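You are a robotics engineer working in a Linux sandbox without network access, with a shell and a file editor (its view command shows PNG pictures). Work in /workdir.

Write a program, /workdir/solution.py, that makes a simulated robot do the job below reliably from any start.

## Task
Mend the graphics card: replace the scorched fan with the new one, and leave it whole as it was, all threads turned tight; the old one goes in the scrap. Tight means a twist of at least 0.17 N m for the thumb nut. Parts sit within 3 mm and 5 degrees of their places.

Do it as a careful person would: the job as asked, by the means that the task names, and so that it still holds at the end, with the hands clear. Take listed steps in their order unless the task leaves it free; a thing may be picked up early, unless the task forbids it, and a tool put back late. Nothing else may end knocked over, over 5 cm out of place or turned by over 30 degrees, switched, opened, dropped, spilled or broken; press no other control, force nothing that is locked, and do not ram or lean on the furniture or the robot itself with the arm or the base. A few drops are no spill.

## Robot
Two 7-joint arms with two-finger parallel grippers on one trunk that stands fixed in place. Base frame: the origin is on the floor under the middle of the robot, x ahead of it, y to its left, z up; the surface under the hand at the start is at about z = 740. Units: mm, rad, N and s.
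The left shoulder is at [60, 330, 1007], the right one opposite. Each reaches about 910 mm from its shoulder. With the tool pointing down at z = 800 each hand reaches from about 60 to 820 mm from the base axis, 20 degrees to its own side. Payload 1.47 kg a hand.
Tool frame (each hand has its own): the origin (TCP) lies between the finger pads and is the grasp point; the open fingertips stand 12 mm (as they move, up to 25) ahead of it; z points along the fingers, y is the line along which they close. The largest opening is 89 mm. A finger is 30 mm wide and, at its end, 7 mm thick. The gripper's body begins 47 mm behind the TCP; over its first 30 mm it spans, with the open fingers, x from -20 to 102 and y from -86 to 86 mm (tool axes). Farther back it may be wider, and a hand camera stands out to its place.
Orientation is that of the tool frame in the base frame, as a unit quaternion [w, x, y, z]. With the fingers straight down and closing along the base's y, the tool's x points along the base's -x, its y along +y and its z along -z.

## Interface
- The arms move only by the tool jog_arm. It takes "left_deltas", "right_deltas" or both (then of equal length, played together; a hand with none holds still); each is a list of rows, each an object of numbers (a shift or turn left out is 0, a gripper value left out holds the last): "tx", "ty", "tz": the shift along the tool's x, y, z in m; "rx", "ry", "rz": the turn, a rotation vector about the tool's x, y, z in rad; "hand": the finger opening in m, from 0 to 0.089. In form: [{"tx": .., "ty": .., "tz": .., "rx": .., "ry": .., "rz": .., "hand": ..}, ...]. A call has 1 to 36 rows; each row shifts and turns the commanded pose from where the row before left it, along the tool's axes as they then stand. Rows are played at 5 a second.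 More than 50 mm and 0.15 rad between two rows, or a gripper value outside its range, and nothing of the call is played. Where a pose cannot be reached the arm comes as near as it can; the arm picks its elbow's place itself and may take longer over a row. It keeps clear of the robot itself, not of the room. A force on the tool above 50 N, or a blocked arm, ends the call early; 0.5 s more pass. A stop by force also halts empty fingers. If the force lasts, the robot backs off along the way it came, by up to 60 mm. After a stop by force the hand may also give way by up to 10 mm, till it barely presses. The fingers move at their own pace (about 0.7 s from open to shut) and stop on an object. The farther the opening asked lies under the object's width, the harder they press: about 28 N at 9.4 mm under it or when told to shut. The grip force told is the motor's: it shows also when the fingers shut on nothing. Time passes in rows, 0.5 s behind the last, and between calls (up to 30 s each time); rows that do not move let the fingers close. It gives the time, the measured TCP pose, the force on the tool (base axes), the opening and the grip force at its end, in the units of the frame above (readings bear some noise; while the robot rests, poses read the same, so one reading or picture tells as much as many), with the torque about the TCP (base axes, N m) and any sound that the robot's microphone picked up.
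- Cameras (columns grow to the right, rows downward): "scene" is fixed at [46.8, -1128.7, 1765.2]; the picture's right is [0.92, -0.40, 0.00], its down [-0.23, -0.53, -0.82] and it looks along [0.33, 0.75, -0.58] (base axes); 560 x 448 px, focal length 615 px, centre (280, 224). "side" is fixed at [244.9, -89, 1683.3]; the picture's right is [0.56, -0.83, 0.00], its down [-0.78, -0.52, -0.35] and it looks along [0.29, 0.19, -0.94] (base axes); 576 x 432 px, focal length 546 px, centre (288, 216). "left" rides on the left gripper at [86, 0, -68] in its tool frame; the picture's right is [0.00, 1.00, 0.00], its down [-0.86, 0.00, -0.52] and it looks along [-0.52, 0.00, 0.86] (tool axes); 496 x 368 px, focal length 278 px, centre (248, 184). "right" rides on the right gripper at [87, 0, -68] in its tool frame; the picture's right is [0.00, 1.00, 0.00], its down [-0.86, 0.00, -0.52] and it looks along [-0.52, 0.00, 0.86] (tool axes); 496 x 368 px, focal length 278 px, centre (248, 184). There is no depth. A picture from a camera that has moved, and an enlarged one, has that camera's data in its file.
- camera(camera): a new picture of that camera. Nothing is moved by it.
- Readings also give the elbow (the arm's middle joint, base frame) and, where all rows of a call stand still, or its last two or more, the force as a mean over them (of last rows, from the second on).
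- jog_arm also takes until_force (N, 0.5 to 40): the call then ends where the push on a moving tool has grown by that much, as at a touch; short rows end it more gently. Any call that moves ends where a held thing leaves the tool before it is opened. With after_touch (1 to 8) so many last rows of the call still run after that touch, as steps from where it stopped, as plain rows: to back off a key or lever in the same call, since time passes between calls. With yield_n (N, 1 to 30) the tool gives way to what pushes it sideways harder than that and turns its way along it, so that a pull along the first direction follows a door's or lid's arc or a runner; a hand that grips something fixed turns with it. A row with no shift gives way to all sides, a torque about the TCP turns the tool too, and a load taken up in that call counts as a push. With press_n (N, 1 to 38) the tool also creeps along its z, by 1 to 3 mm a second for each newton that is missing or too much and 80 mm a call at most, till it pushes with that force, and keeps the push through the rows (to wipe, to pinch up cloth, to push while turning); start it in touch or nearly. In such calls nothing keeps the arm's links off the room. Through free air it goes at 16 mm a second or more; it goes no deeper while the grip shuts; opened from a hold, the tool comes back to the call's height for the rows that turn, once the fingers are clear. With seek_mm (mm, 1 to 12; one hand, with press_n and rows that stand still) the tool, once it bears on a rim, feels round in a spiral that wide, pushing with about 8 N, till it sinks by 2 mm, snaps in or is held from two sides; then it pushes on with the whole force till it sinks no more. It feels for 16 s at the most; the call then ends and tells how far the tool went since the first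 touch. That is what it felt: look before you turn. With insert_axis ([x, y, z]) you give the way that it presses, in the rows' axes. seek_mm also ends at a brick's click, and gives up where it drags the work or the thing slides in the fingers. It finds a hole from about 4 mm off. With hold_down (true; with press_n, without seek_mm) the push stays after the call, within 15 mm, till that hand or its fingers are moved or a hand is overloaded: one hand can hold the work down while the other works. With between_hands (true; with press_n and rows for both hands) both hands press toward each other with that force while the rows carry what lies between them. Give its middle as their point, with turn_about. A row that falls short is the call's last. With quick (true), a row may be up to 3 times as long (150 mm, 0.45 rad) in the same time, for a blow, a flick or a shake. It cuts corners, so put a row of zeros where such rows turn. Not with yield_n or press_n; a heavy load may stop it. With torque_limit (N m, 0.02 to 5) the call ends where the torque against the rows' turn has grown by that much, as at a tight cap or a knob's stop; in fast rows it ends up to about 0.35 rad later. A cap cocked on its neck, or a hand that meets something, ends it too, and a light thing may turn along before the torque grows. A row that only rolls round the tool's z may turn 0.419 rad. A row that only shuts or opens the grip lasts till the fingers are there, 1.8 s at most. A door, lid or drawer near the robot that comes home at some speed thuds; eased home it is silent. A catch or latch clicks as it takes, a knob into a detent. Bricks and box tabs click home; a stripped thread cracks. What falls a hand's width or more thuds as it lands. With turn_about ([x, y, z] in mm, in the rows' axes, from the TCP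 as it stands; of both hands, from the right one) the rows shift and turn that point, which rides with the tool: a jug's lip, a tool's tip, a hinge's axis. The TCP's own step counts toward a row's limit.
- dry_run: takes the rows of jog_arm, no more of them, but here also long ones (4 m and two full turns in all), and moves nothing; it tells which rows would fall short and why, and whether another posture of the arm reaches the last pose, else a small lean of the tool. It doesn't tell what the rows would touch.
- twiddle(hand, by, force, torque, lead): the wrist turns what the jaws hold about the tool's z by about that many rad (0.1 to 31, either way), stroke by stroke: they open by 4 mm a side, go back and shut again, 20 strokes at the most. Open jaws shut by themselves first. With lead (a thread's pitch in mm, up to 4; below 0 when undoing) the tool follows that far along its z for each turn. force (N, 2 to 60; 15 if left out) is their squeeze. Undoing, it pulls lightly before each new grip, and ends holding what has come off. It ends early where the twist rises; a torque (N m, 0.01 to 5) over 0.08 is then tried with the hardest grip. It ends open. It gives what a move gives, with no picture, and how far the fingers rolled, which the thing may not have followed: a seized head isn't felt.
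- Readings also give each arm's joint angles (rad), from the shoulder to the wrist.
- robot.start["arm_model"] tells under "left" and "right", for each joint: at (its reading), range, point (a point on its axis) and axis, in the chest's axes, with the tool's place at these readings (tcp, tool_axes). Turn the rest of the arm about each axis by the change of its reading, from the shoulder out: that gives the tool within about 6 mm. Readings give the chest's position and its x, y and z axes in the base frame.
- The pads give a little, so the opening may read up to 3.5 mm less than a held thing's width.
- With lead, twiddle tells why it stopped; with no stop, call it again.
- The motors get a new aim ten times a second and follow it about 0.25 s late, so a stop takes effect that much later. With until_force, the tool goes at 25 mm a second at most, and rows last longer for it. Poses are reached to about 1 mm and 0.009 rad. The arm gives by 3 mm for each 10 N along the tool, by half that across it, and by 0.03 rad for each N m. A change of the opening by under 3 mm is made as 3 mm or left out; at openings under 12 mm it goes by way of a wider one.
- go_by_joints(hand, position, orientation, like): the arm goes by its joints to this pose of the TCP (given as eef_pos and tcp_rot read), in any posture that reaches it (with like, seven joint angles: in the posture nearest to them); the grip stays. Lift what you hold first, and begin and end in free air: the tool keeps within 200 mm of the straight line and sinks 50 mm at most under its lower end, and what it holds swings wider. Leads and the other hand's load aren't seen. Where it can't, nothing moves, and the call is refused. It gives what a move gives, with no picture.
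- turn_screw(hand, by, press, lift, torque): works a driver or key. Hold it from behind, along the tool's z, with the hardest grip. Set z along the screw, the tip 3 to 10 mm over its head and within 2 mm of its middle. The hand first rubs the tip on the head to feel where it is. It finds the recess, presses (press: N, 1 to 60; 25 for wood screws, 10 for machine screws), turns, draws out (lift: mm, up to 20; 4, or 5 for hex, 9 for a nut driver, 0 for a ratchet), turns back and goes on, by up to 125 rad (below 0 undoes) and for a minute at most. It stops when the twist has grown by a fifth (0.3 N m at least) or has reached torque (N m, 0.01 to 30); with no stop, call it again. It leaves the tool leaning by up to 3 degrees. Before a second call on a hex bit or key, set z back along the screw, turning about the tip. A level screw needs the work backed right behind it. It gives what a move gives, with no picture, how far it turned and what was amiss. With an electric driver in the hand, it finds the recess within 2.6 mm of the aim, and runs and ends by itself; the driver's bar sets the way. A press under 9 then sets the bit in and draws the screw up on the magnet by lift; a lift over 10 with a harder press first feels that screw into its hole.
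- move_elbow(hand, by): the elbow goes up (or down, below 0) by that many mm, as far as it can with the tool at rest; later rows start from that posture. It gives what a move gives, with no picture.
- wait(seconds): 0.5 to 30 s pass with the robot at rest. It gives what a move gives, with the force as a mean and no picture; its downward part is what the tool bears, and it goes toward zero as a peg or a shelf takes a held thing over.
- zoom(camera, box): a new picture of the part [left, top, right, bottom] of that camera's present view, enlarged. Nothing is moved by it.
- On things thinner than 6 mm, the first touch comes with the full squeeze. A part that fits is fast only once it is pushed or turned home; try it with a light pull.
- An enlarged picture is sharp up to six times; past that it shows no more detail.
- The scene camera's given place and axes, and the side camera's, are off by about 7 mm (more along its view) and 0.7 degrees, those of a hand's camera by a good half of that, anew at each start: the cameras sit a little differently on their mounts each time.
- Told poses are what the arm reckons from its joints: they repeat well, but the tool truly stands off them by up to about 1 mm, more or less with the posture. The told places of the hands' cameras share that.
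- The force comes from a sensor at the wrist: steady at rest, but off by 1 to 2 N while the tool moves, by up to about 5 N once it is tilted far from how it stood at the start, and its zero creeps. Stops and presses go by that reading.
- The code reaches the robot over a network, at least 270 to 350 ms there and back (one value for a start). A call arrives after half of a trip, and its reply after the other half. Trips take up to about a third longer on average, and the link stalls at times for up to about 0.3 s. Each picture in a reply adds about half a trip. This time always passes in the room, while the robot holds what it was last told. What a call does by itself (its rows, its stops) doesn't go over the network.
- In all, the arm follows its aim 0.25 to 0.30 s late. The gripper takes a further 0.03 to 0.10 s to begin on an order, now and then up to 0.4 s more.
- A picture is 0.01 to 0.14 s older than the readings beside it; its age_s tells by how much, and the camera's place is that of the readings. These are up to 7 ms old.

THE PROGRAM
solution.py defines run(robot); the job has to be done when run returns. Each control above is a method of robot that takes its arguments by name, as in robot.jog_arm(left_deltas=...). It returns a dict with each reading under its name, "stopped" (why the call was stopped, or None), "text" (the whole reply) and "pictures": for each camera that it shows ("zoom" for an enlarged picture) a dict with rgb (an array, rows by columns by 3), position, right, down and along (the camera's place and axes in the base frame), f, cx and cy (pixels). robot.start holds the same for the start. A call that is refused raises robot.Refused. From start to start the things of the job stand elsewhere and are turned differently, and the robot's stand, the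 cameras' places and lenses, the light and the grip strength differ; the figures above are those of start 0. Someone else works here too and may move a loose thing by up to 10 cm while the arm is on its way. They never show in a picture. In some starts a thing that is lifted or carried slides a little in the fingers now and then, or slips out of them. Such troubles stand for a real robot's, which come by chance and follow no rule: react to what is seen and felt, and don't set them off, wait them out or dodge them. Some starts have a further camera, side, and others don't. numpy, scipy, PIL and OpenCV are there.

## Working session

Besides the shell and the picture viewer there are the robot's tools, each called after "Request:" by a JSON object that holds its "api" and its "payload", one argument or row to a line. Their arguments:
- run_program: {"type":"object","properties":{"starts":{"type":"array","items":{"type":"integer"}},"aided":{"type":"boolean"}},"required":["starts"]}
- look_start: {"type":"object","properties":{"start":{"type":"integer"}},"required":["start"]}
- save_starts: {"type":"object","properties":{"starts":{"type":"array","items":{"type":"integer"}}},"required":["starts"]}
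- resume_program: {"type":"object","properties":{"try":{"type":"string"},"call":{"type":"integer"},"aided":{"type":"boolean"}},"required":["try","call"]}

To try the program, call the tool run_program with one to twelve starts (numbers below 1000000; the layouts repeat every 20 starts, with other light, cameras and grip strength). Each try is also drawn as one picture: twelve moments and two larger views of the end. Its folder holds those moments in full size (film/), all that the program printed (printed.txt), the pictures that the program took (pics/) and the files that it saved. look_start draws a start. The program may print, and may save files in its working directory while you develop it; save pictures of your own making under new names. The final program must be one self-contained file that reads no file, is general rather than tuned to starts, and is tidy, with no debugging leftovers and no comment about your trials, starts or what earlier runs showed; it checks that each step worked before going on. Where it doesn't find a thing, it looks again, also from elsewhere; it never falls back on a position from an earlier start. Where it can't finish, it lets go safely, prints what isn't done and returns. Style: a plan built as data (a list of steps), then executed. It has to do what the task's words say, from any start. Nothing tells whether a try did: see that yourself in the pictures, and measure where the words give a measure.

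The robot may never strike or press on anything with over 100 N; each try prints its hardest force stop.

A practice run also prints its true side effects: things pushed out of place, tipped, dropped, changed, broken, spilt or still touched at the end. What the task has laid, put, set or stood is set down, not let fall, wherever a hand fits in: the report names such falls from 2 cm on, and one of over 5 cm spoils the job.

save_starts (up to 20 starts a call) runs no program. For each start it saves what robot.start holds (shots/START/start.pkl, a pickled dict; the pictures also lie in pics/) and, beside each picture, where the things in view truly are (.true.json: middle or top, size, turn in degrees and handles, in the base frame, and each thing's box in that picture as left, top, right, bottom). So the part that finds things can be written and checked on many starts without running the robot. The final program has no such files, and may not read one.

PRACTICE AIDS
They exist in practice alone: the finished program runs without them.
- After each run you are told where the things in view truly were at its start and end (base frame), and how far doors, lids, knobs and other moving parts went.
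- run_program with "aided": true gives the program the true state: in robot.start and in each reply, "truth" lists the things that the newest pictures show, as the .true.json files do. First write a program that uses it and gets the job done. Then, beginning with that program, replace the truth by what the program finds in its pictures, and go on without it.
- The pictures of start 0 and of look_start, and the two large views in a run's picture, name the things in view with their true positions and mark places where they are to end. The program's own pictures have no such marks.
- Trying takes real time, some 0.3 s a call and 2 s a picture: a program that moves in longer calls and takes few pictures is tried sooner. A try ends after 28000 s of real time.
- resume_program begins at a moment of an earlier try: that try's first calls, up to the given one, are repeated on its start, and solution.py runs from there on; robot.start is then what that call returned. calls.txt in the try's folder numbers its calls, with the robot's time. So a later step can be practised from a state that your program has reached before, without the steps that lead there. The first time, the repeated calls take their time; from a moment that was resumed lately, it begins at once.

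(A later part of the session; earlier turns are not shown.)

Request:
{"api": "run_program", "payload": {
  "starts": [552,573,594,615,636,657,678,699,713,735,757,779],
  "aided": false
}}

```text
start 552: the program ran to its end; ended at 1075 s after 396 calls; force stops 0; side effects: none; picture: runs/059_start552/film.png
truly, at the start (base frame, mm): graphics card middle [569.0, 144.0, 769.0], turned -91.0 degrees; fan shroud middle [571.0, 143.0, 784.0], turned -91.0 degrees; fan middle [407.0, 196.0, 750.0], turned 61.0 degrees; fan middle [570.0, 96.0, 778.0], turned -91.0 degrees; thumb nut middle [529.0, 144.0, 794.0], turned -91.0 degrees; thumb nut middle [613.0, 143.0, 794.0], turned -91.0 degrees; scorched fan middle [572.0, 190.0, 778.0], turned -91.0 degrees; scrap top [395.0, 9.0, 744.0], turned 172.0 degrees; scrap tray middle [395.0, 9.0, 750.0], turned -8.0 degrees; key switch middle [470.0, -215.0, 748.0], turned -90.0 degrees; key switch middle [420.0, -215.0, 748.0], turned -90.0 degrees; key switch middle [520.0, -215.0, 748.0], turned -90.0 degrees; gold knob middle [575.0, -240.0, 748.0], turned -90.0 degrees; key switch middle [470.0, -265.0, 748.0], turned -90.0 degrees; key switch middle [420.0, -265.0, 748.0], turned -90.0 degrees; key switch middle [520.0, -265.0, 748.0], turned -90.0 degrees
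truly, at the end (base frame, mm): graphics card middle [569.0, 144.0, 769.0], turned -90.0 degrees; fan shroud middle [570.0, 144.0, 784.0], turned -90.0 degrees; fan middle [571.0, 191.0, 778.0], turned 67.0 degrees; fan middle [571.0, 96.0, 778.0], turned -90.0 degrees; thumb nut middle [529.0, 143.0, 794.0], turned 12.0 degrees; thumb nut middle [613.0, 144.0, 794.0], turned 12.0 degrees; scorched fan middle [397.0, 8.0, 754.0], turned -118.0 degrees; scrap top [395.0, 9.0, 744.0], turned 172.0 degrees; keypad circuit board middle [330.0, -315.0, 763.0], turned -90.0 degrees; key switch middle [420.0, -265.0, 748.0], turned -90.0 degrees; macro pad case middle [472.0, -400.0, 750.0], turned -90.0 degrees; key switch middle [470.0, -265.0, 748.0], turned -90.0 degrees; key switch middle [420.0, -215.0, 748.0], turned -90.0 degrees; switch plate middle [330.0, -485.0, 756.0], turned -90.0 degrees; key switch middle [470.0, -215.0, 748.0], turned -90.0 degrees; key switch middle [520.0, -265.0, 748.0], turned -90.0 degrees
While trying to take off the shroud: the arm was stopped: stopped (left hand): the held thing left the tool; the commanded pose is now the measured one.
Done: the new fan is in, both nuts are tight and the scorched fan is in the scrap.

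start 573: the program ran to its end; ended at 1066 s after 378 calls; force stops 0; side effects: none; picture: runs/059_start573/film.png
truly, at the start (base frame, mm): graphics card middle [545.0, 125.0, 769.0], turned -109.0 degrees; fan shroud middle [547.0, 123.0, 784.0], turned -109.0 degrees; fan middle [705.0, 91.0, 750.0], turned 173.0 degrees; fan middle [531.0, 79.0, 778.0], turned -109.0 degrees; thumb nut middle [507.0, 137.0, 794.0], turned -109.0 degrees; thumb nut middle [586.0, 109.0, 794.0], turned -109.0 degrees; scorched fan middle [562.0, 168.0, 778.0], turned -109.0 degrees; scrap top [521.0, -88.0, 744.0], turned 87.0 degrees; scrap tray middle [521.0, -88.0, 750.0], turned -93.0 degrees; keypad circuit board middle [480.0, -315.0, 763.0], turned -90.0 degrees; key switch middle [570.0, -215.0, 748.0], turned -90.0 degrees; key switch middle [570.0, -265.0, 748.0], turned -90.0 degrees; key switch middle [620.0, -215.0, 748.0], turned -90.0 degrees
truly, at the end (base frame, mm): graphics card middle [545.0, 125.0, 769.0], turned -108.0 degrees; fan shroud middle [547.0, 124.0, 784.0], turned -108.0 degrees; fan middle [562.0, 169.0, 778.0], turned 176.0 degrees; fan middle [533.0, 79.0, 778.0], turned -109.0 degrees; thumb nut middle [507.0, 137.0, 794.0], turned -6.0 degrees; thumb nut middle [587.0, 111.0, 794.0], turned -6.0 degrees; scorched fan middle [522.0, -88.0, 754.0], turned -137.0 degrees; scrap top [521.0, -88.0, 744.0], turned 87.0 degrees; keypad circuit board middle [480.0, -315.0, 763.0], turned -90.0 degrees; switch plate middle [480.0, -485.0, 756.0], turned -90.0 degrees; plate rest middle [480.0, -485.0, 747.0], turned -90.0 degrees; key switch middle [570.0, -265.0, 748.0], turned -90.0 degrees; key switch middle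 [570.0, -215.0, 748.0], turned -90.0 degrees; key switch middle [620.0, -265.0, 748.0], turned -90.0 degrees; macro pad case middle [623.0, -400.0, 750.0], turned -90.0 degrees; key switch middle [620.0, -215.0, 748.0], turned -90.0 degrees
Done: the new fan is in, both nuts are tight and the scorched fan is in the scrap.

start 594: the program ran to its end; ended at 1124 s after 423 calls; force stops 0; side effects: none; picture: runs/059_start594/film.png
truly, at the start (base frame, mm): graphics card middle [642.0, 97.0, 769.0], turned -87.0 degrees; fan shroud middle [644.0, 96.0, 784.0], turned -87.0 degrees; fan middle [651.0, 325.0, 750.0], turned 64.0 degrees; fan middle [646.0, 49.0, 778.0], turned -87.0 degrees; thumb nut middle [602.0, 94.0, 794.0], turned -87.0 degrees; thumb nut middle [686.0, 98.0, 794.0], turned -87.0 degrees; scorched fan middle [641.0, 143.0, 778.0], turned -87.0 degrees; scrap top [562.0, -125.0, 744.0], turned 90.0 degrees; scrap tray middle [562.0, -125.0, 750.0], turned -90.0 degrees; key switch middle [570.0, -215.0, 748.0], turned -90.0 degrees; key switch middle [570.0, -265.0, 748.0], turned -90.0 degrees; key switch middle [620.0, -215.0, 748.0], turned -90.0 degrees; keypad circuit board middle [480.0, -315.0, 763.0], turned -90.0 degrees; key switch middle [620.0, -265.0, 748.0], turned -90.0 degrees; key switch middle [670.0, -215.0, 748.0], turned -90.0 degrees; key switch middle [670.0, -265.0, 748.0], turned -90.0 degrees
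truly, at the end (base frame, mm): graphics card middle [640.0, 97.0, 769.0], turned -86.0 degrees; fan shroud middle [642.0, 96.0, 784.0], turned -86.0 degrees; fan middle [639.0, 143.0, 778.0], turned 47.0 degrees; fan middle [645.0, 49.0, 778.0], turned -87.0 degrees; thumb nut middle [600.0, 93.0, 794.0], turned 15.0 degrees; thumb nut middle [684.0, 99.0, 794.0], turned 148.0 degrees; scorched fan middle [564.0, -124.0, 754.0], turned -111.0 degrees; scrap top [562.0, -125.0, 744.0], turned 90.0 degrees; keypad circuit board middle [480.0, -315.0, 763.0], turned -90.0 degrees; switch plate middle [480.0, -485.0, 756.0], turned -90.0 degrees; plate rest middle [480.0, -485.0, 747.0], turned -90.0 degrees; key switch middle [570.0, -265.0, 748.0], turned -90.0 degrees; key switch middle [570.0, -215.0, 748.0], turned -90.0 degrees; key switch middle [620.0, -265.0, 748.0], turned -90.0 degrees; macro pad case middle [622.0, -400.0, 750.0], turned -90.0 degrees; key switch middle [620.0, -215.0, 748.0], turned -90.0 degrees
While trying to take off the far thumb nut: the far nut does not come off.
While trying to take off the shroud: the shroud is not in the fingers.
Done: the new fan is in, both nuts are tight and the scorched fan is in the scrap.

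start 615: the program ran to its end; ended at 1047 s after 368 calls; force stops 0; side effects: none; picture: runs/059_start615/film.png
truly, at the start (base frame, mm): graphics card middle [562.0, 205.0, 769.0], turned -89.0 degrees; fan shroud middle [564.0, 204.0, 784.0], turned -89.0 degrees; fan middle [625.0, 404.0, 750.0], turned -174.0 degrees; fan middle [564.0, 157.0, 778.0], turned -89.0 degrees; thumb nut middle [522.0, 204.0, 794.0], turned -89.0 degrees; thumb nut middle [606.0, 205.0, 794.0], turned -89.0 degrees; scorched fan middle [563.0, 251.0, 778.0], turned -89.0 degrees; scrap top [717.0, 41.0, 744.0], turned 93.0 degrees; key switch middle [620.0, -115.0, 748.0], turned -90.0 degrees; keypad circuit board middle [530.0, -215.0, 763.0], turned -90.0 degrees; board rest middle [530.0, -215.0, 747.0], turned -90.0 degrees; key switch middle [620.0, -165.0, 748.0], turned -90.0 degrees; key switch middle [670.0, -115.0, 748.0], turned -90.0 degrees; scrap tray middle [717.0, 41.0, 750.0], turned -87.0 degrees; key switch middle [670.0, -165.0, 748.0], turned -90.0 degrees; key switch middle [720.0, -115.0, 748.0], turned -90.0 degrees
truly, at the end (base frame, mm): graphics card middle [559.0, 206.0, 769.0], turned -88.0 degrees; fan shroud middle [561.0, 204.0, 784.0], turned -88.0 degrees; fan middle [559.0, 252.0, 778.0], turned 170.0 degrees; fan middle [563.0, 158.0, 778.0], turned -88.0 degrees; thumb nut middle [519.0, 204.0, 794.0], turned 18.0 degrees; thumb nut middle [603.0, 207.0, 794.0], turned 13.0 degrees; scorched fan middle [718.0, 42.0, 754.0], turned -103.0 degrees; scrap top [717.0, 41.0, 744.0], turned 93.0 degrees; switch plate middle [530.0, -385.0, 756.0], turned -90.0 degrees; plate rest middle [530.0, -385.0,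 747.0], turned -90.0 degrees; keypad circuit board middle [530.0, -215.0, 763.0], turned -90.0 degrees; board rest middle [530.0, -215.0, 747.0], turned -90.0 degrees; key switch middle [620.0, -165.0, 748.0], turned -90.0 degrees; macro pad case middle [672.0, -300.0, 750.0], turned -90.0 degrees; scrap tray middle [717.0, 41.0, 750.0], turned -87.0 degrees; key switch middle [620.0, -115.0, 748.0], turned -90.0 degrees
Done: the new fan is in, both nuts are tight and the scorched fan is in the scrap.

start 636: the program ran to its end; ended at 1099 s after 414 calls; force stops 0; side effects: none; picture: runs/059_start636/film.png
truly, at the start (base frame, mm): graphics card middle [433.0, 198.0, 769.0], turned -92.0 degrees; fan shroud middle [435.0, 197.0, 784.0], turned -92.0 degrees; fan middle [593.0, 220.0, 750.0], turned -111.0 degrees; fan middle [433.0, 150.0, 778.0], turned -92.0 degrees; thumb nut middle [393.0, 199.0, 794.0], turned -92.0 degrees; thumb nut middle [477.0, 196.0, 794.0], turned -92.0 degrees; scorched fan middle [437.0, 244.0, 778.0], turned -92.0 degrees; scrap top [622.0, 59.0, 744.0], turned 142.0 degrees; key switch middle [520.0, -115.0, 748.0], turned -90.0 degrees; keypad circuit board middle [430.0, -215.0, 763.0], turned -90.0 degrees; key switch middle [520.0, -165.0, 748.0], turned -90.0 degrees; key switch middle [570.0, -115.0, 748.0], turned -90.0 degrees; key switch middle [570.0, -165.0, 748.0], turned -90.0 degrees; key switch middle [620.0, -115.0, 748.0], turned -90.0 degrees; scrap tray middle [622.0, 59.0, 750.0], turned -38.0 degrees; key switch middle [620.0, -165.0, 748.0], turned -90.0 degrees
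truly, at the end (base frame, mm): graphics card middle [431.0, 199.0, 769.0], turned -94.0 degrees; fan shroud middle [433.0, 198.0, 784.0], turned -93.0 degrees; fan middle [436.0, 245.0, 778.0], turned -112.0 degrees; fan middle [430.0, 151.0, 778.0], turned -94.0 degrees; thumb nut middle [391.0, 201.0, 794.0], turned 9.0 degrees; thumb nut middle [474.0, 195.0, 794.0], turned 11.0 degrees; scorched fan middle [624.0, 58.0, 754.0], turned -106.0 degrees; scrap top [622.0, 59.0, 744.0], turned 142.0 degrees; switch plate middle [430.0, -385.0, 756.0], turned -90.0 degrees; plate rest middle [430.0, -385.0, 747.0], turned -90.0 degrees; keypad circuit board middle [430.0, -215.0, 763.0], turned -90.0 degrees; macro pad case middle [573.0, -300.0, 750.0], turned -90.0 degrees; key switch middle [520.0, -165.0, 748.0], turned -90.0 degrees; scrap tray middle [622.0, 59.0, 750.0], turned -38.0 degrees; key switch middle [570.0, -165.0, 748.0], turned -90.0 degrees; key switch middle [520.0, -115.0, 748.0], turned -90.0 degrees
Done: the new fan is in, both nuts are tight and the scorched fan is in the scrap.

start 657: the program ran to its end; ended at 1062 s after 398 calls; force stops 0; side effects: none; picture: runs/059_start657/film.png
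truly, at the start (base frame, mm): graphics card middle [536.0, 179.0, 769.0], turned -80.0 degrees; fan shroud middle [538.0, 179.0, 784.0], turned -80.0 degrees; fan middle [493.0, 417.0, 750.0], turned -125.0 degrees; fan middle [547.0, 133.0, 778.0], turned -80.0 degrees; thumb nut middle [497.0, 171.0, 794.0], turned -80.0 degrees; thumb nut middle [579.0, 187.0, 794.0], turned -80.0 degrees; scorched fan middle [529.0, 225.0, 778.0], turned -80.0 degrees; scrap top [498.0, -48.0, 744.0], turned 100.0 degrees; scrap tray middle [498.0, -48.0, 750.0], turned -80.0 degrees; key switch middle [520.0, -165.0, 748.0], turned -90.0 degrees; keypad circuit board middle [430.0, -265.0, 763.0], turned -90.0 degrees; key switch middle [520.0, -215.0, 748.0], turned -90.0 degrees; key switch middle [570.0, -165.0, 748.0], turned -90.0 degrees; key switch middle [570.0, -215.0, 748.0], turned -90.0 degrees; key switch middle [620.0, -165.0, 748.0], turned -90.0 degrees; key switch middle [620.0, -215.0, 748.0], turned -90.0 degrees
truly, at the end (base frame, mm): graphics card middle [534.0, 179.0, 769.0], turned -79.0 degrees; fan shroud middle [536.0, 178.0, 784.0], turned -79.0 degrees; fan middle [527.0, 225.0, 778.0], turned -152.0 degrees; fan middle [545.0, 133.0, 778.0], turned -80.0 degrees; thumb nut middle [495.0, 171.0, 794.0], turned 22.0 degrees; thumb nut middle [577.0, 186.0, 794.0], turned 22.0 degrees; scorched fan middle [500.0, -48.0, 754.0], turned -109.0 degrees; scrap top [498.0, -48.0, 744.0], turned 100.0 degrees; keypad circuit board middle [430.0, -265.0, 763.0], turned -90.0 degrees; switch plate middle [430.0, -435.0, 756.0], turned -90.0 degrees; plate rest middle [430.0, -435.0, 747.0], turned -90.0 degrees; key switch middle [520.0, -215.0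, 748.0], turned -90.0 degrees; macro pad case middle [573.0, -350.0, 750.0], turned -90.0 degrees; key switch middle [520.0, -165.0, 748.0], turned -90.0 degrees; key switch middle [570.0, -215.0, 748.0], turned -90.0 degrees; key switch middle [570.0, -165.0, 748.0], turned -90.0 degrees
While trying to put the shroud back: the shroud is not in the fingers.
Done: the new fan is in, both nuts are tight and the scorched fan is in the scrap.

start 678: the program ran to its end; ended at 1054 s after 385 calls; force stops 0; side effects: none; picture: runs/059_start678/film.png
truly, at the start (base frame, mm): graphics card middle [574.0, 117.0, 769.0], turned -103.0 degrees; fan shroud middle [576.0, 116.0, 784.0], turned -103.0 degrees; fan middle [687.0, 374.0, 750.0], turned 114.0 degrees; fan middle [566.0, 70.0, 778.0], turned -103.0 degrees; thumb nut middle [535.0, 125.0, 794.0], turned -103.0 degrees; thumb nut middle [617.0, 107.0, 794.0], turned -103.0 degrees; scorched fan middle [587.0, 162.0, 778.0], turned -103.0 degrees; scrap top [689.0, -123.0, 744.0], turned 90.0 degrees; key switch middle [570.0, -215.0, 748.0], turned -90.0 degrees; scrap tray middle [689.0, -123.0, 750.0], turned -90.0 degrees; key switch middle [620.0, -215.0, 748.0], turned -90.0 degrees; key switch middle [670.0, -215.0, 748.0], turned -90.0 degrees; key switch middle [570.0, -265.0, 748.0], turned -90.0 degrees; key switch middle [620.0, -265.0, 748.0], turned -90.0 degrees; key switch middle [670.0, -265.0, 748.0], turned -90.0 degrees; keypad circuit board middle [480.0, -315.0, 763.0], turned -90.0 degrees
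truly, at the end (base frame, mm): graphics card middle [575.0, 118.0, 769.0], turned -101.0 degrees; fan shroud middle [577.0, 117.0, 784.0], turned -101.0 degrees; fan middle [586.0, 163.0, 778.0], turned 91.0 degrees; fan middle [568.0, 71.0, 778.0], turned -101.0 degrees; thumb nut middle [535.0, 125.0, 794.0], turned 135.0 degrees; thumb nut middle [618.0, 109.0, 794.0], turned 0.0 degrees; scorched fan middle [690.0, -122.0, 754.0], turned -121.0 degrees; scrap top [689.0, -123.0, 744.0], turned 90.0 degrees; keypad circuit board middle [480.0, -315.0, 763.0], turned -90.0 degrees; board rest middle [480.0, -315.0, 747.0], turned -90.0 degrees; switch plate middle [480.0, -485.0, 756.0], turned -90.0 degrees; plate rest middle [480.0, -485.0, 747.0], turned -90.0 degrees; key switch middle [570.0, -265.0, 748.0], turned -90.0 degrees; key switch middle [570.0, -215.0, 748.0], turned -90.0 degrees; key switch middle [620.0, -265.0, 748.0], turned -90.0 degrees; macro pad case middle [623.0, -400.0, 750.0], turned -90.0 degrees
Done: the new fan is in, both nuts are tight and the scorched fan is in the scrap.

start 699: the program ran to its end; ended at 1000 s after 364 calls; force stops 0; side effects: none; picture: runs/059_start699/film.png
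truly, at the start (base frame, mm): graphics card middle [591.0, 185.0, 769.0], turned -131.0 degrees; fan shroud middle [592.0, 183.0, 784.0], turned -131.0 degrees; fan middle [713.0, 385.0, 750.0], turned -84.0 degrees; fan middle [561.0, 148.0, 778.0], turned -131.0 degrees; thumb nut middle [561.0, 211.0, 794.0], turned -131.0 degrees; thumb nut middle [624.0, 155.0, 794.0], turned -131.0 degrees; scorched fan middle [623.0, 218.0, 778.0], turned -131.0 degrees; scrap top [660.0, -46.0, 744.0], turned 70.0 degrees; scrap tray middle [660.0, -46.0, 750.0], turned -110.0 degrees; key switch middle [620.0, -215.0, 748.0], turned -90.0 degrees; key switch middle [670.0, -215.0, 748.0], turned -90.0 degrees; key switch middle [620.0, -265.0, 748.0], turned -90.0 degrees; keypad circuit board middle [530.0, -315.0, 763.0], turned -90.0 degrees; key switch middle [670.0, -265.0, 748.0], turned -90.0 degrees; key switch middle [720.0, -215.0, 748.0], turned -90.0 degrees; key switch middle [720.0, -265.0, 748.0], turned -90.0 degrees
truly, at the end (base frame, mm): graphics card middle [591.0, 185.0, 769.0], turned -131.0 degrees; fan shroud middle [592.0, 184.0, 784.0], turned -130.0 degrees; fan middle [623.0, 219.0, 778.0], turned -123.0 degrees; fan middle [562.0, 147.0, 778.0], turned -130.0 degrees; thumb nut middle [560.0, 210.0, 794.0], turned -26.0 degrees; thumb nut middle [624.0, 156.0, 794.0], turned -28.0 degrees; scorched fan middle [662.0, -46.0, 754.0], turned -152.0 degrees; scrap top [660.0, -46.0, 744.0], turned 70.0 degrees; keypad circuit board middle [530.0, -315.0, 763.0], turned -90.0 degrees; switch plate middle [530.0, -485.0, 756.0], turned -90.0 degrees; plate rest middle [530.0, -485.0, 747.0], turned -90.0 degrees; key switch middle [620.0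, -265.0, 748.0], turned -90.0 degrees; key switch middle [620.0, -215.0, 748.0], turned -90.0 degrees; key switch middle [670.0, -265.0, 748.0], turned -90.0 degrees; macro pad case middle [673.0, -400.0, 750.0], turned -90.0 degrees; key switch middle [670.0, -215.0, 748.0], turned -90.0 degrees
Done: the new fan is in, both nuts are tight and the scorched fan is in the scrap.

start 713: the program ran to its end; ended at 1004 s after 364 calls; force stops 0; side effects: none; picture: runs/059_start713/film.png
truly, at the start (base frame, mm): graphics card middle [545.0, 125.0, 769.0], turned -109.0 degrees; fan shroud middle [547.0, 123.0, 784.0], turned -109.0 degrees; fan middle [705.0, 91.0, 750.0], turned 173.0 degrees; fan middle [531.0, 79.0, 778.0], turned -109.0 degrees; thumb nut middle [507.0, 137.0, 794.0], turned -109.0 degrees; thumb nut middle [586.0, 109.0, 794.0], turned -109.0 degrees; scorched fan middle [563.0, 167.0, 778.0], turned -109.0 degrees; scrap top [521.0, -88.0, 744.0], turned 86.0 degrees; scrap tray middle [521.0, -88.0, 750.0], turned -94.0 degrees; key switch middle [570.0, -215.0, 748.0], turned -90.0 degrees; key switch middle [570.0, -265.0, 748.0], turned -90.0 degrees; key switch middle [620.0, -215.0, 748.0], turned -90.0 degrees; keypad circuit board middle [480.0, -315.0, 763.0], turned -90.0 degrees; key switch middle [620.0, -265.0, 748.0], turned -90.0 degrees; key switch middle [670.0, -215.0, 748.0], turned -90.0 degrees; key switch middle [670.0, -265.0, 748.0], turned -90.0 degrees
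truly, at the end (base frame, mm): graphics card middle [544.0, 124.0, 769.0], turned -109.0 degrees; fan shroud middle [545.0, 122.0, 784.0], turned -108.0 degrees; fan middle [560.0, 167.0, 778.0], turned 175.0 degrees; fan middle [531.0, 78.0, 778.0], turned -109.0 degrees; thumb nut middle [506.0, 136.0, 794.0], turned -4.0 degrees; thumb nut middle [585.0, 109.0, 794.0], turned 1.0 degrees; scorched fan middle [522.0, -89.0, 754.0], turned -133.0 degrees; scrap top [521.0, -88.0, 744.0], turned 86.0 degrees; keypad circuit board middle [480.0, -315.0, 763.0], turned -90.0 degrees; switch plate middle [480.0, -485.0, 756.0], turned -90.0 degrees; plate rest middle [480.0, -485.0, 747.0], turned -90.0 degrees; key switch middle [570.0, -265.0, 748.0], turned -90.0 degrees; key switch middle [570.0, -215.0, 748.0], turned -90.0 degrees; key switch middle [620.0, -265.0, 748.0], turned -90.0 degrees; macro pad case middle [622.0, -400.0, 750.0], turned -90.0 degrees; key switch middle [620.0, -215.0, 748.0], turned -90.0 degrees
Done: the new fan is in, both nuts are tight and the scorched fan is in the scrap.

start 735: the program ran to its end; ended at 1039 s after 371 calls; force stops 0; side effects: none; picture: runs/059_start735/film.png
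truly, at the start (base frame, mm): graphics card middle [562.0, 205.0, 769.0], turned -89.0 degrees; fan shroud middle [564.0, 204.0, 784.0], turned -89.0 degrees; fan middle [625.0, 404.0, 750.0], turned -174.0 degrees; fan middle [564.0, 157.0, 778.0], turned -89.0 degrees; thumb nut middle [522.0, 204.0, 794.0], turned -89.0 degrees; thumb nut middle [606.0, 205.0, 794.0], turned -89.0 degrees; scorched fan middle [563.0, 251.0, 778.0], turned -89.0 degrees; scrap top [717.0, 42.0, 744.0], turned 93.0 degrees; key switch middle [620.0, -115.0, 748.0], turned -90.0 degrees; key switch middle [670.0, -115.0, 748.0], turned -90.0 degrees; key switch middle [620.0, -165.0, 748.0], turned -90.0 degrees; keypad circuit board middle [530.0, -215.0, 763.0], turned -90.0 degrees; scrap tray middle [717.0, 42.0, 750.0], turned -87.0 degrees; key switch middle [670.0, -165.0, 748.0], turned -90.0 degrees; key switch middle [720.0, -115.0, 748.0], turned -90.0 degrees; key switch middle [720.0, -165.0, 748.0], turned -90.0 degrees
truly, at the end (base frame, mm): graphics card middle [559.0, 208.0, 769.0], turned -88.0 degrees; fan shroud middle [561.0, 207.0, 784.0], turned -88.0 degrees; fan middle [559.0, 254.0, 778.0], turned 170.0 degrees; fan middle [562.0, 160.0, 778.0], turned -88.0 degrees; thumb nut middle [519.0, 206.0, 794.0], turned 15.0 degrees; thumb nut middle [603.0, 209.0, 794.0], turned 13.0 degrees; scorched fan middle [718.0, 41.0, 754.0], turned -103.0 degrees; scrap top [717.0, 42.0, 744.0], turned 93.0 degrees; switch plate middle [530.0, -385.0, 756.0], turned -90.0 degrees; plate rest middle [530.0, -385.0, 747.0], turned -90.0 degrees; keypad circuit board middle [530.0, -215.0, 763.0], turned -90.0 degrees; board rest middle [530.0, -215.0, 747.0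], turned -90.0 degrees; key switch middle [620.0, -165.0, 748.0], turned -90.0 degrees; macro pad case middle [673.0, -300.0, 750.0], turned -90.0 degrees; scrap tray middle [717.0, 42.0, 750.0], turned -87.0 degrees; key switch middle [620.0, -115.0, 748.0], turned -90.0 degrees
Done: the new fan is in, both nuts are tight and the scorched fan is in the scrap.

start 757: the program ran to its end; ended at 1039 s after 376 calls; force stops 0; side effects: none; picture: runs/059_start757/film.png
truly, at the start (base frame, mm): graphics card middle [536.0, 179.0, 769.0], turned -80.0 degrees; fan shroud middle [538.0, 179.0, 784.0], turned -80.0 degrees; fan middle [493.0, 417.0, 750.0], turned -125.0 degrees; fan middle [547.0, 133.0, 778.0], turned -80.0 degrees; thumb nut middle [497.0, 171.0, 794.0], turned -80.0 degrees; thumb nut middle [579.0, 186.0, 794.0], turned -80.0 degrees; scorched fan middle [530.0, 225.0, 778.0], turned -80.0 degrees; scrap top [498.0, -48.0, 744.0], turned 100.0 degrees; scrap tray middle [498.0, -48.0, 750.0], turned -80.0 degrees; key switch middle [520.0, -165.0, 748.0], turned -90.0 degrees; key switch middle [570.0, -165.0, 748.0], turned -90.0 degrees; key switch middle [520.0, -215.0, 748.0], turned -90.0 degrees; key switch middle [620.0, -165.0, 748.0], turned -90.0 degrees; key switch middle [570.0, -215.0, 748.0], turned -90.0 degrees; keypad circuit board middle [430.0, -265.0, 763.0], turned -90.0 degrees; key switch middle [620.0, -215.0, 748.0], turned -90.0 degrees
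truly, at the end (base frame, mm): graphics card middle [530.0, 182.0, 769.0], turned -79.0 degrees; fan shroud middle [532.0, 181.0, 784.0], turned -80.0 degrees; fan middle [524.0, 228.0, 778.0], turned -150.0 degrees; fan middle [541.0, 135.0, 778.0], turned -79.0 degrees; thumb nut middle [491.0, 174.0, 794.0], turned 157.0 degrees; thumb nut middle [574.0, 189.0, 794.0], turned 22.0 degrees; scorched fan middle [500.0, -46.0, 754.0], turned -108.0 degrees; scrap top [498.0, -48.0, 744.0], turned 100.0 degrees; keypad circuit board middle [430.0, -265.0, 763.0], turned -90.0 degrees; switch plate middle [430.0, -435.0, 756.0], turned -90.0 degrees; plate rest middle [430.0, -435.0, 747.0], turned -90.0 degrees; key switch middle [520.0, -215.0, 748.0], turned -90.0 degrees; macro pad case middle [572.0, -350.0, 750.0], turned -90.0 degrees; key switch middle [520.0, -165.0, 748.0], turned -90.0 degrees; key switch middle [570.0, -215.0, 748.0], turned -90.0 degrees; key switch middle [570.0, -165.0, 748.0], turned -90.0 degrees
Done: the new fan is in, both nuts are tight and the scorched fan is in the scrap.

start 779: the program ran to its end; ended at 1017 s after 369 calls; force stops 0; side effects: none; picture: runs/059_start779/film.png
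truly, at the start (base frame, mm): graphics card middle [591.0, 185.0, 769.0], turned -131.0 degrees; fan shroud middle [592.0, 183.0, 784.0], turned -131.0 degrees; fan middle [714.0, 385.0, 750.0], turned -84.0 degrees; fan middle [561.0, 147.0, 778.0], turned -131.0 degrees; thumb nut middle [561.0, 210.0, 794.0], turned -131.0 degrees; thumb nut middle [624.0, 155.0, 794.0], turned -131.0 degrees; scorched fan middle [623.0, 218.0, 778.0], turned -131.0 degrees; scrap top [660.0, -47.0, 744.0], turned 70.0 degrees; key switch middle [620.0, -215.0, 748.0], turned -90.0 degrees; scrap tray middle [660.0, -47.0, 750.0], turned -110.0 degrees; keypad circuit board middle [530.0, -315.0, 763.0], turned -90.0 degrees; key switch middle [620.0, -265.0, 748.0], turned -90.0 degrees
truly, at the end (base frame, mm): graphics card middle [592.0, 187.0, 769.0], turned -130.0 degrees; fan shroud middle [593.0, 186.0, 784.0], turned -130.0 degrees; fan middle [623.0, 222.0, 778.0], turned -88.0 degrees; fan middle [563.0, 149.0, 778.0], turned -131.0 degrees; thumb nut middle [561.0, 212.0, 794.0], turned -26.0 degrees; thumb nut middle [625.0, 158.0, 794.0], turned -31.0 degrees; scorched fan middle [661.0, -46.0, 754.0], turned -152.0 degrees; scrap top [660.0, -47.0, 744.0], turned 70.0 degrees; keypad circuit board middle [530.0, -315.0, 763.0], turned -90.0 degrees; switch plate middle [530.0, -485.0, 756.0], turned -90.0 degrees; plate rest middle [530.0, -485.0, 747.0], turned -90.0 degrees; key switch middle [620.0, -265.0, 748.0], turned -90.0 degrees; key switch middle [620.0, -215.0, 748.0], turned -90.0 degrees; key switch middle [670.0, -265.0, 748.0], turned -90.0 degrees; macro pad case middle [672.0, -400.0, 750.0], turned -90.0 degrees; key switch middle [670.0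, -215.0, 748.0], turned -90.0 degrees
Done: the new fan is in, both nuts are tight and the scorched fan is in the scrap.
```

```bash
cd /workdir && ls runs/059_start594 && cat runs/059_start594/printed.txt | head -20 && grep -n -i "twiddle" runs/059_start594/calls.txt | cut -c1-330; echo; grep -n -i "twiddle" runs/059_start678/calls.txt | cut -c1-330; echo; grep -n -i "twiddle" runs/059_start757/calls.txt | cut -c1-330
```

```text
calls.txt
film
film.png
pics
printed.txt
solution.py
While trying to take off the far thumb nut: the far nut does not come off.
While trying to take off the shroud: the shroud is not in the fingers.
Done: the new fan is in, both nuts are tight and the scorched fan is in the scrap.
```

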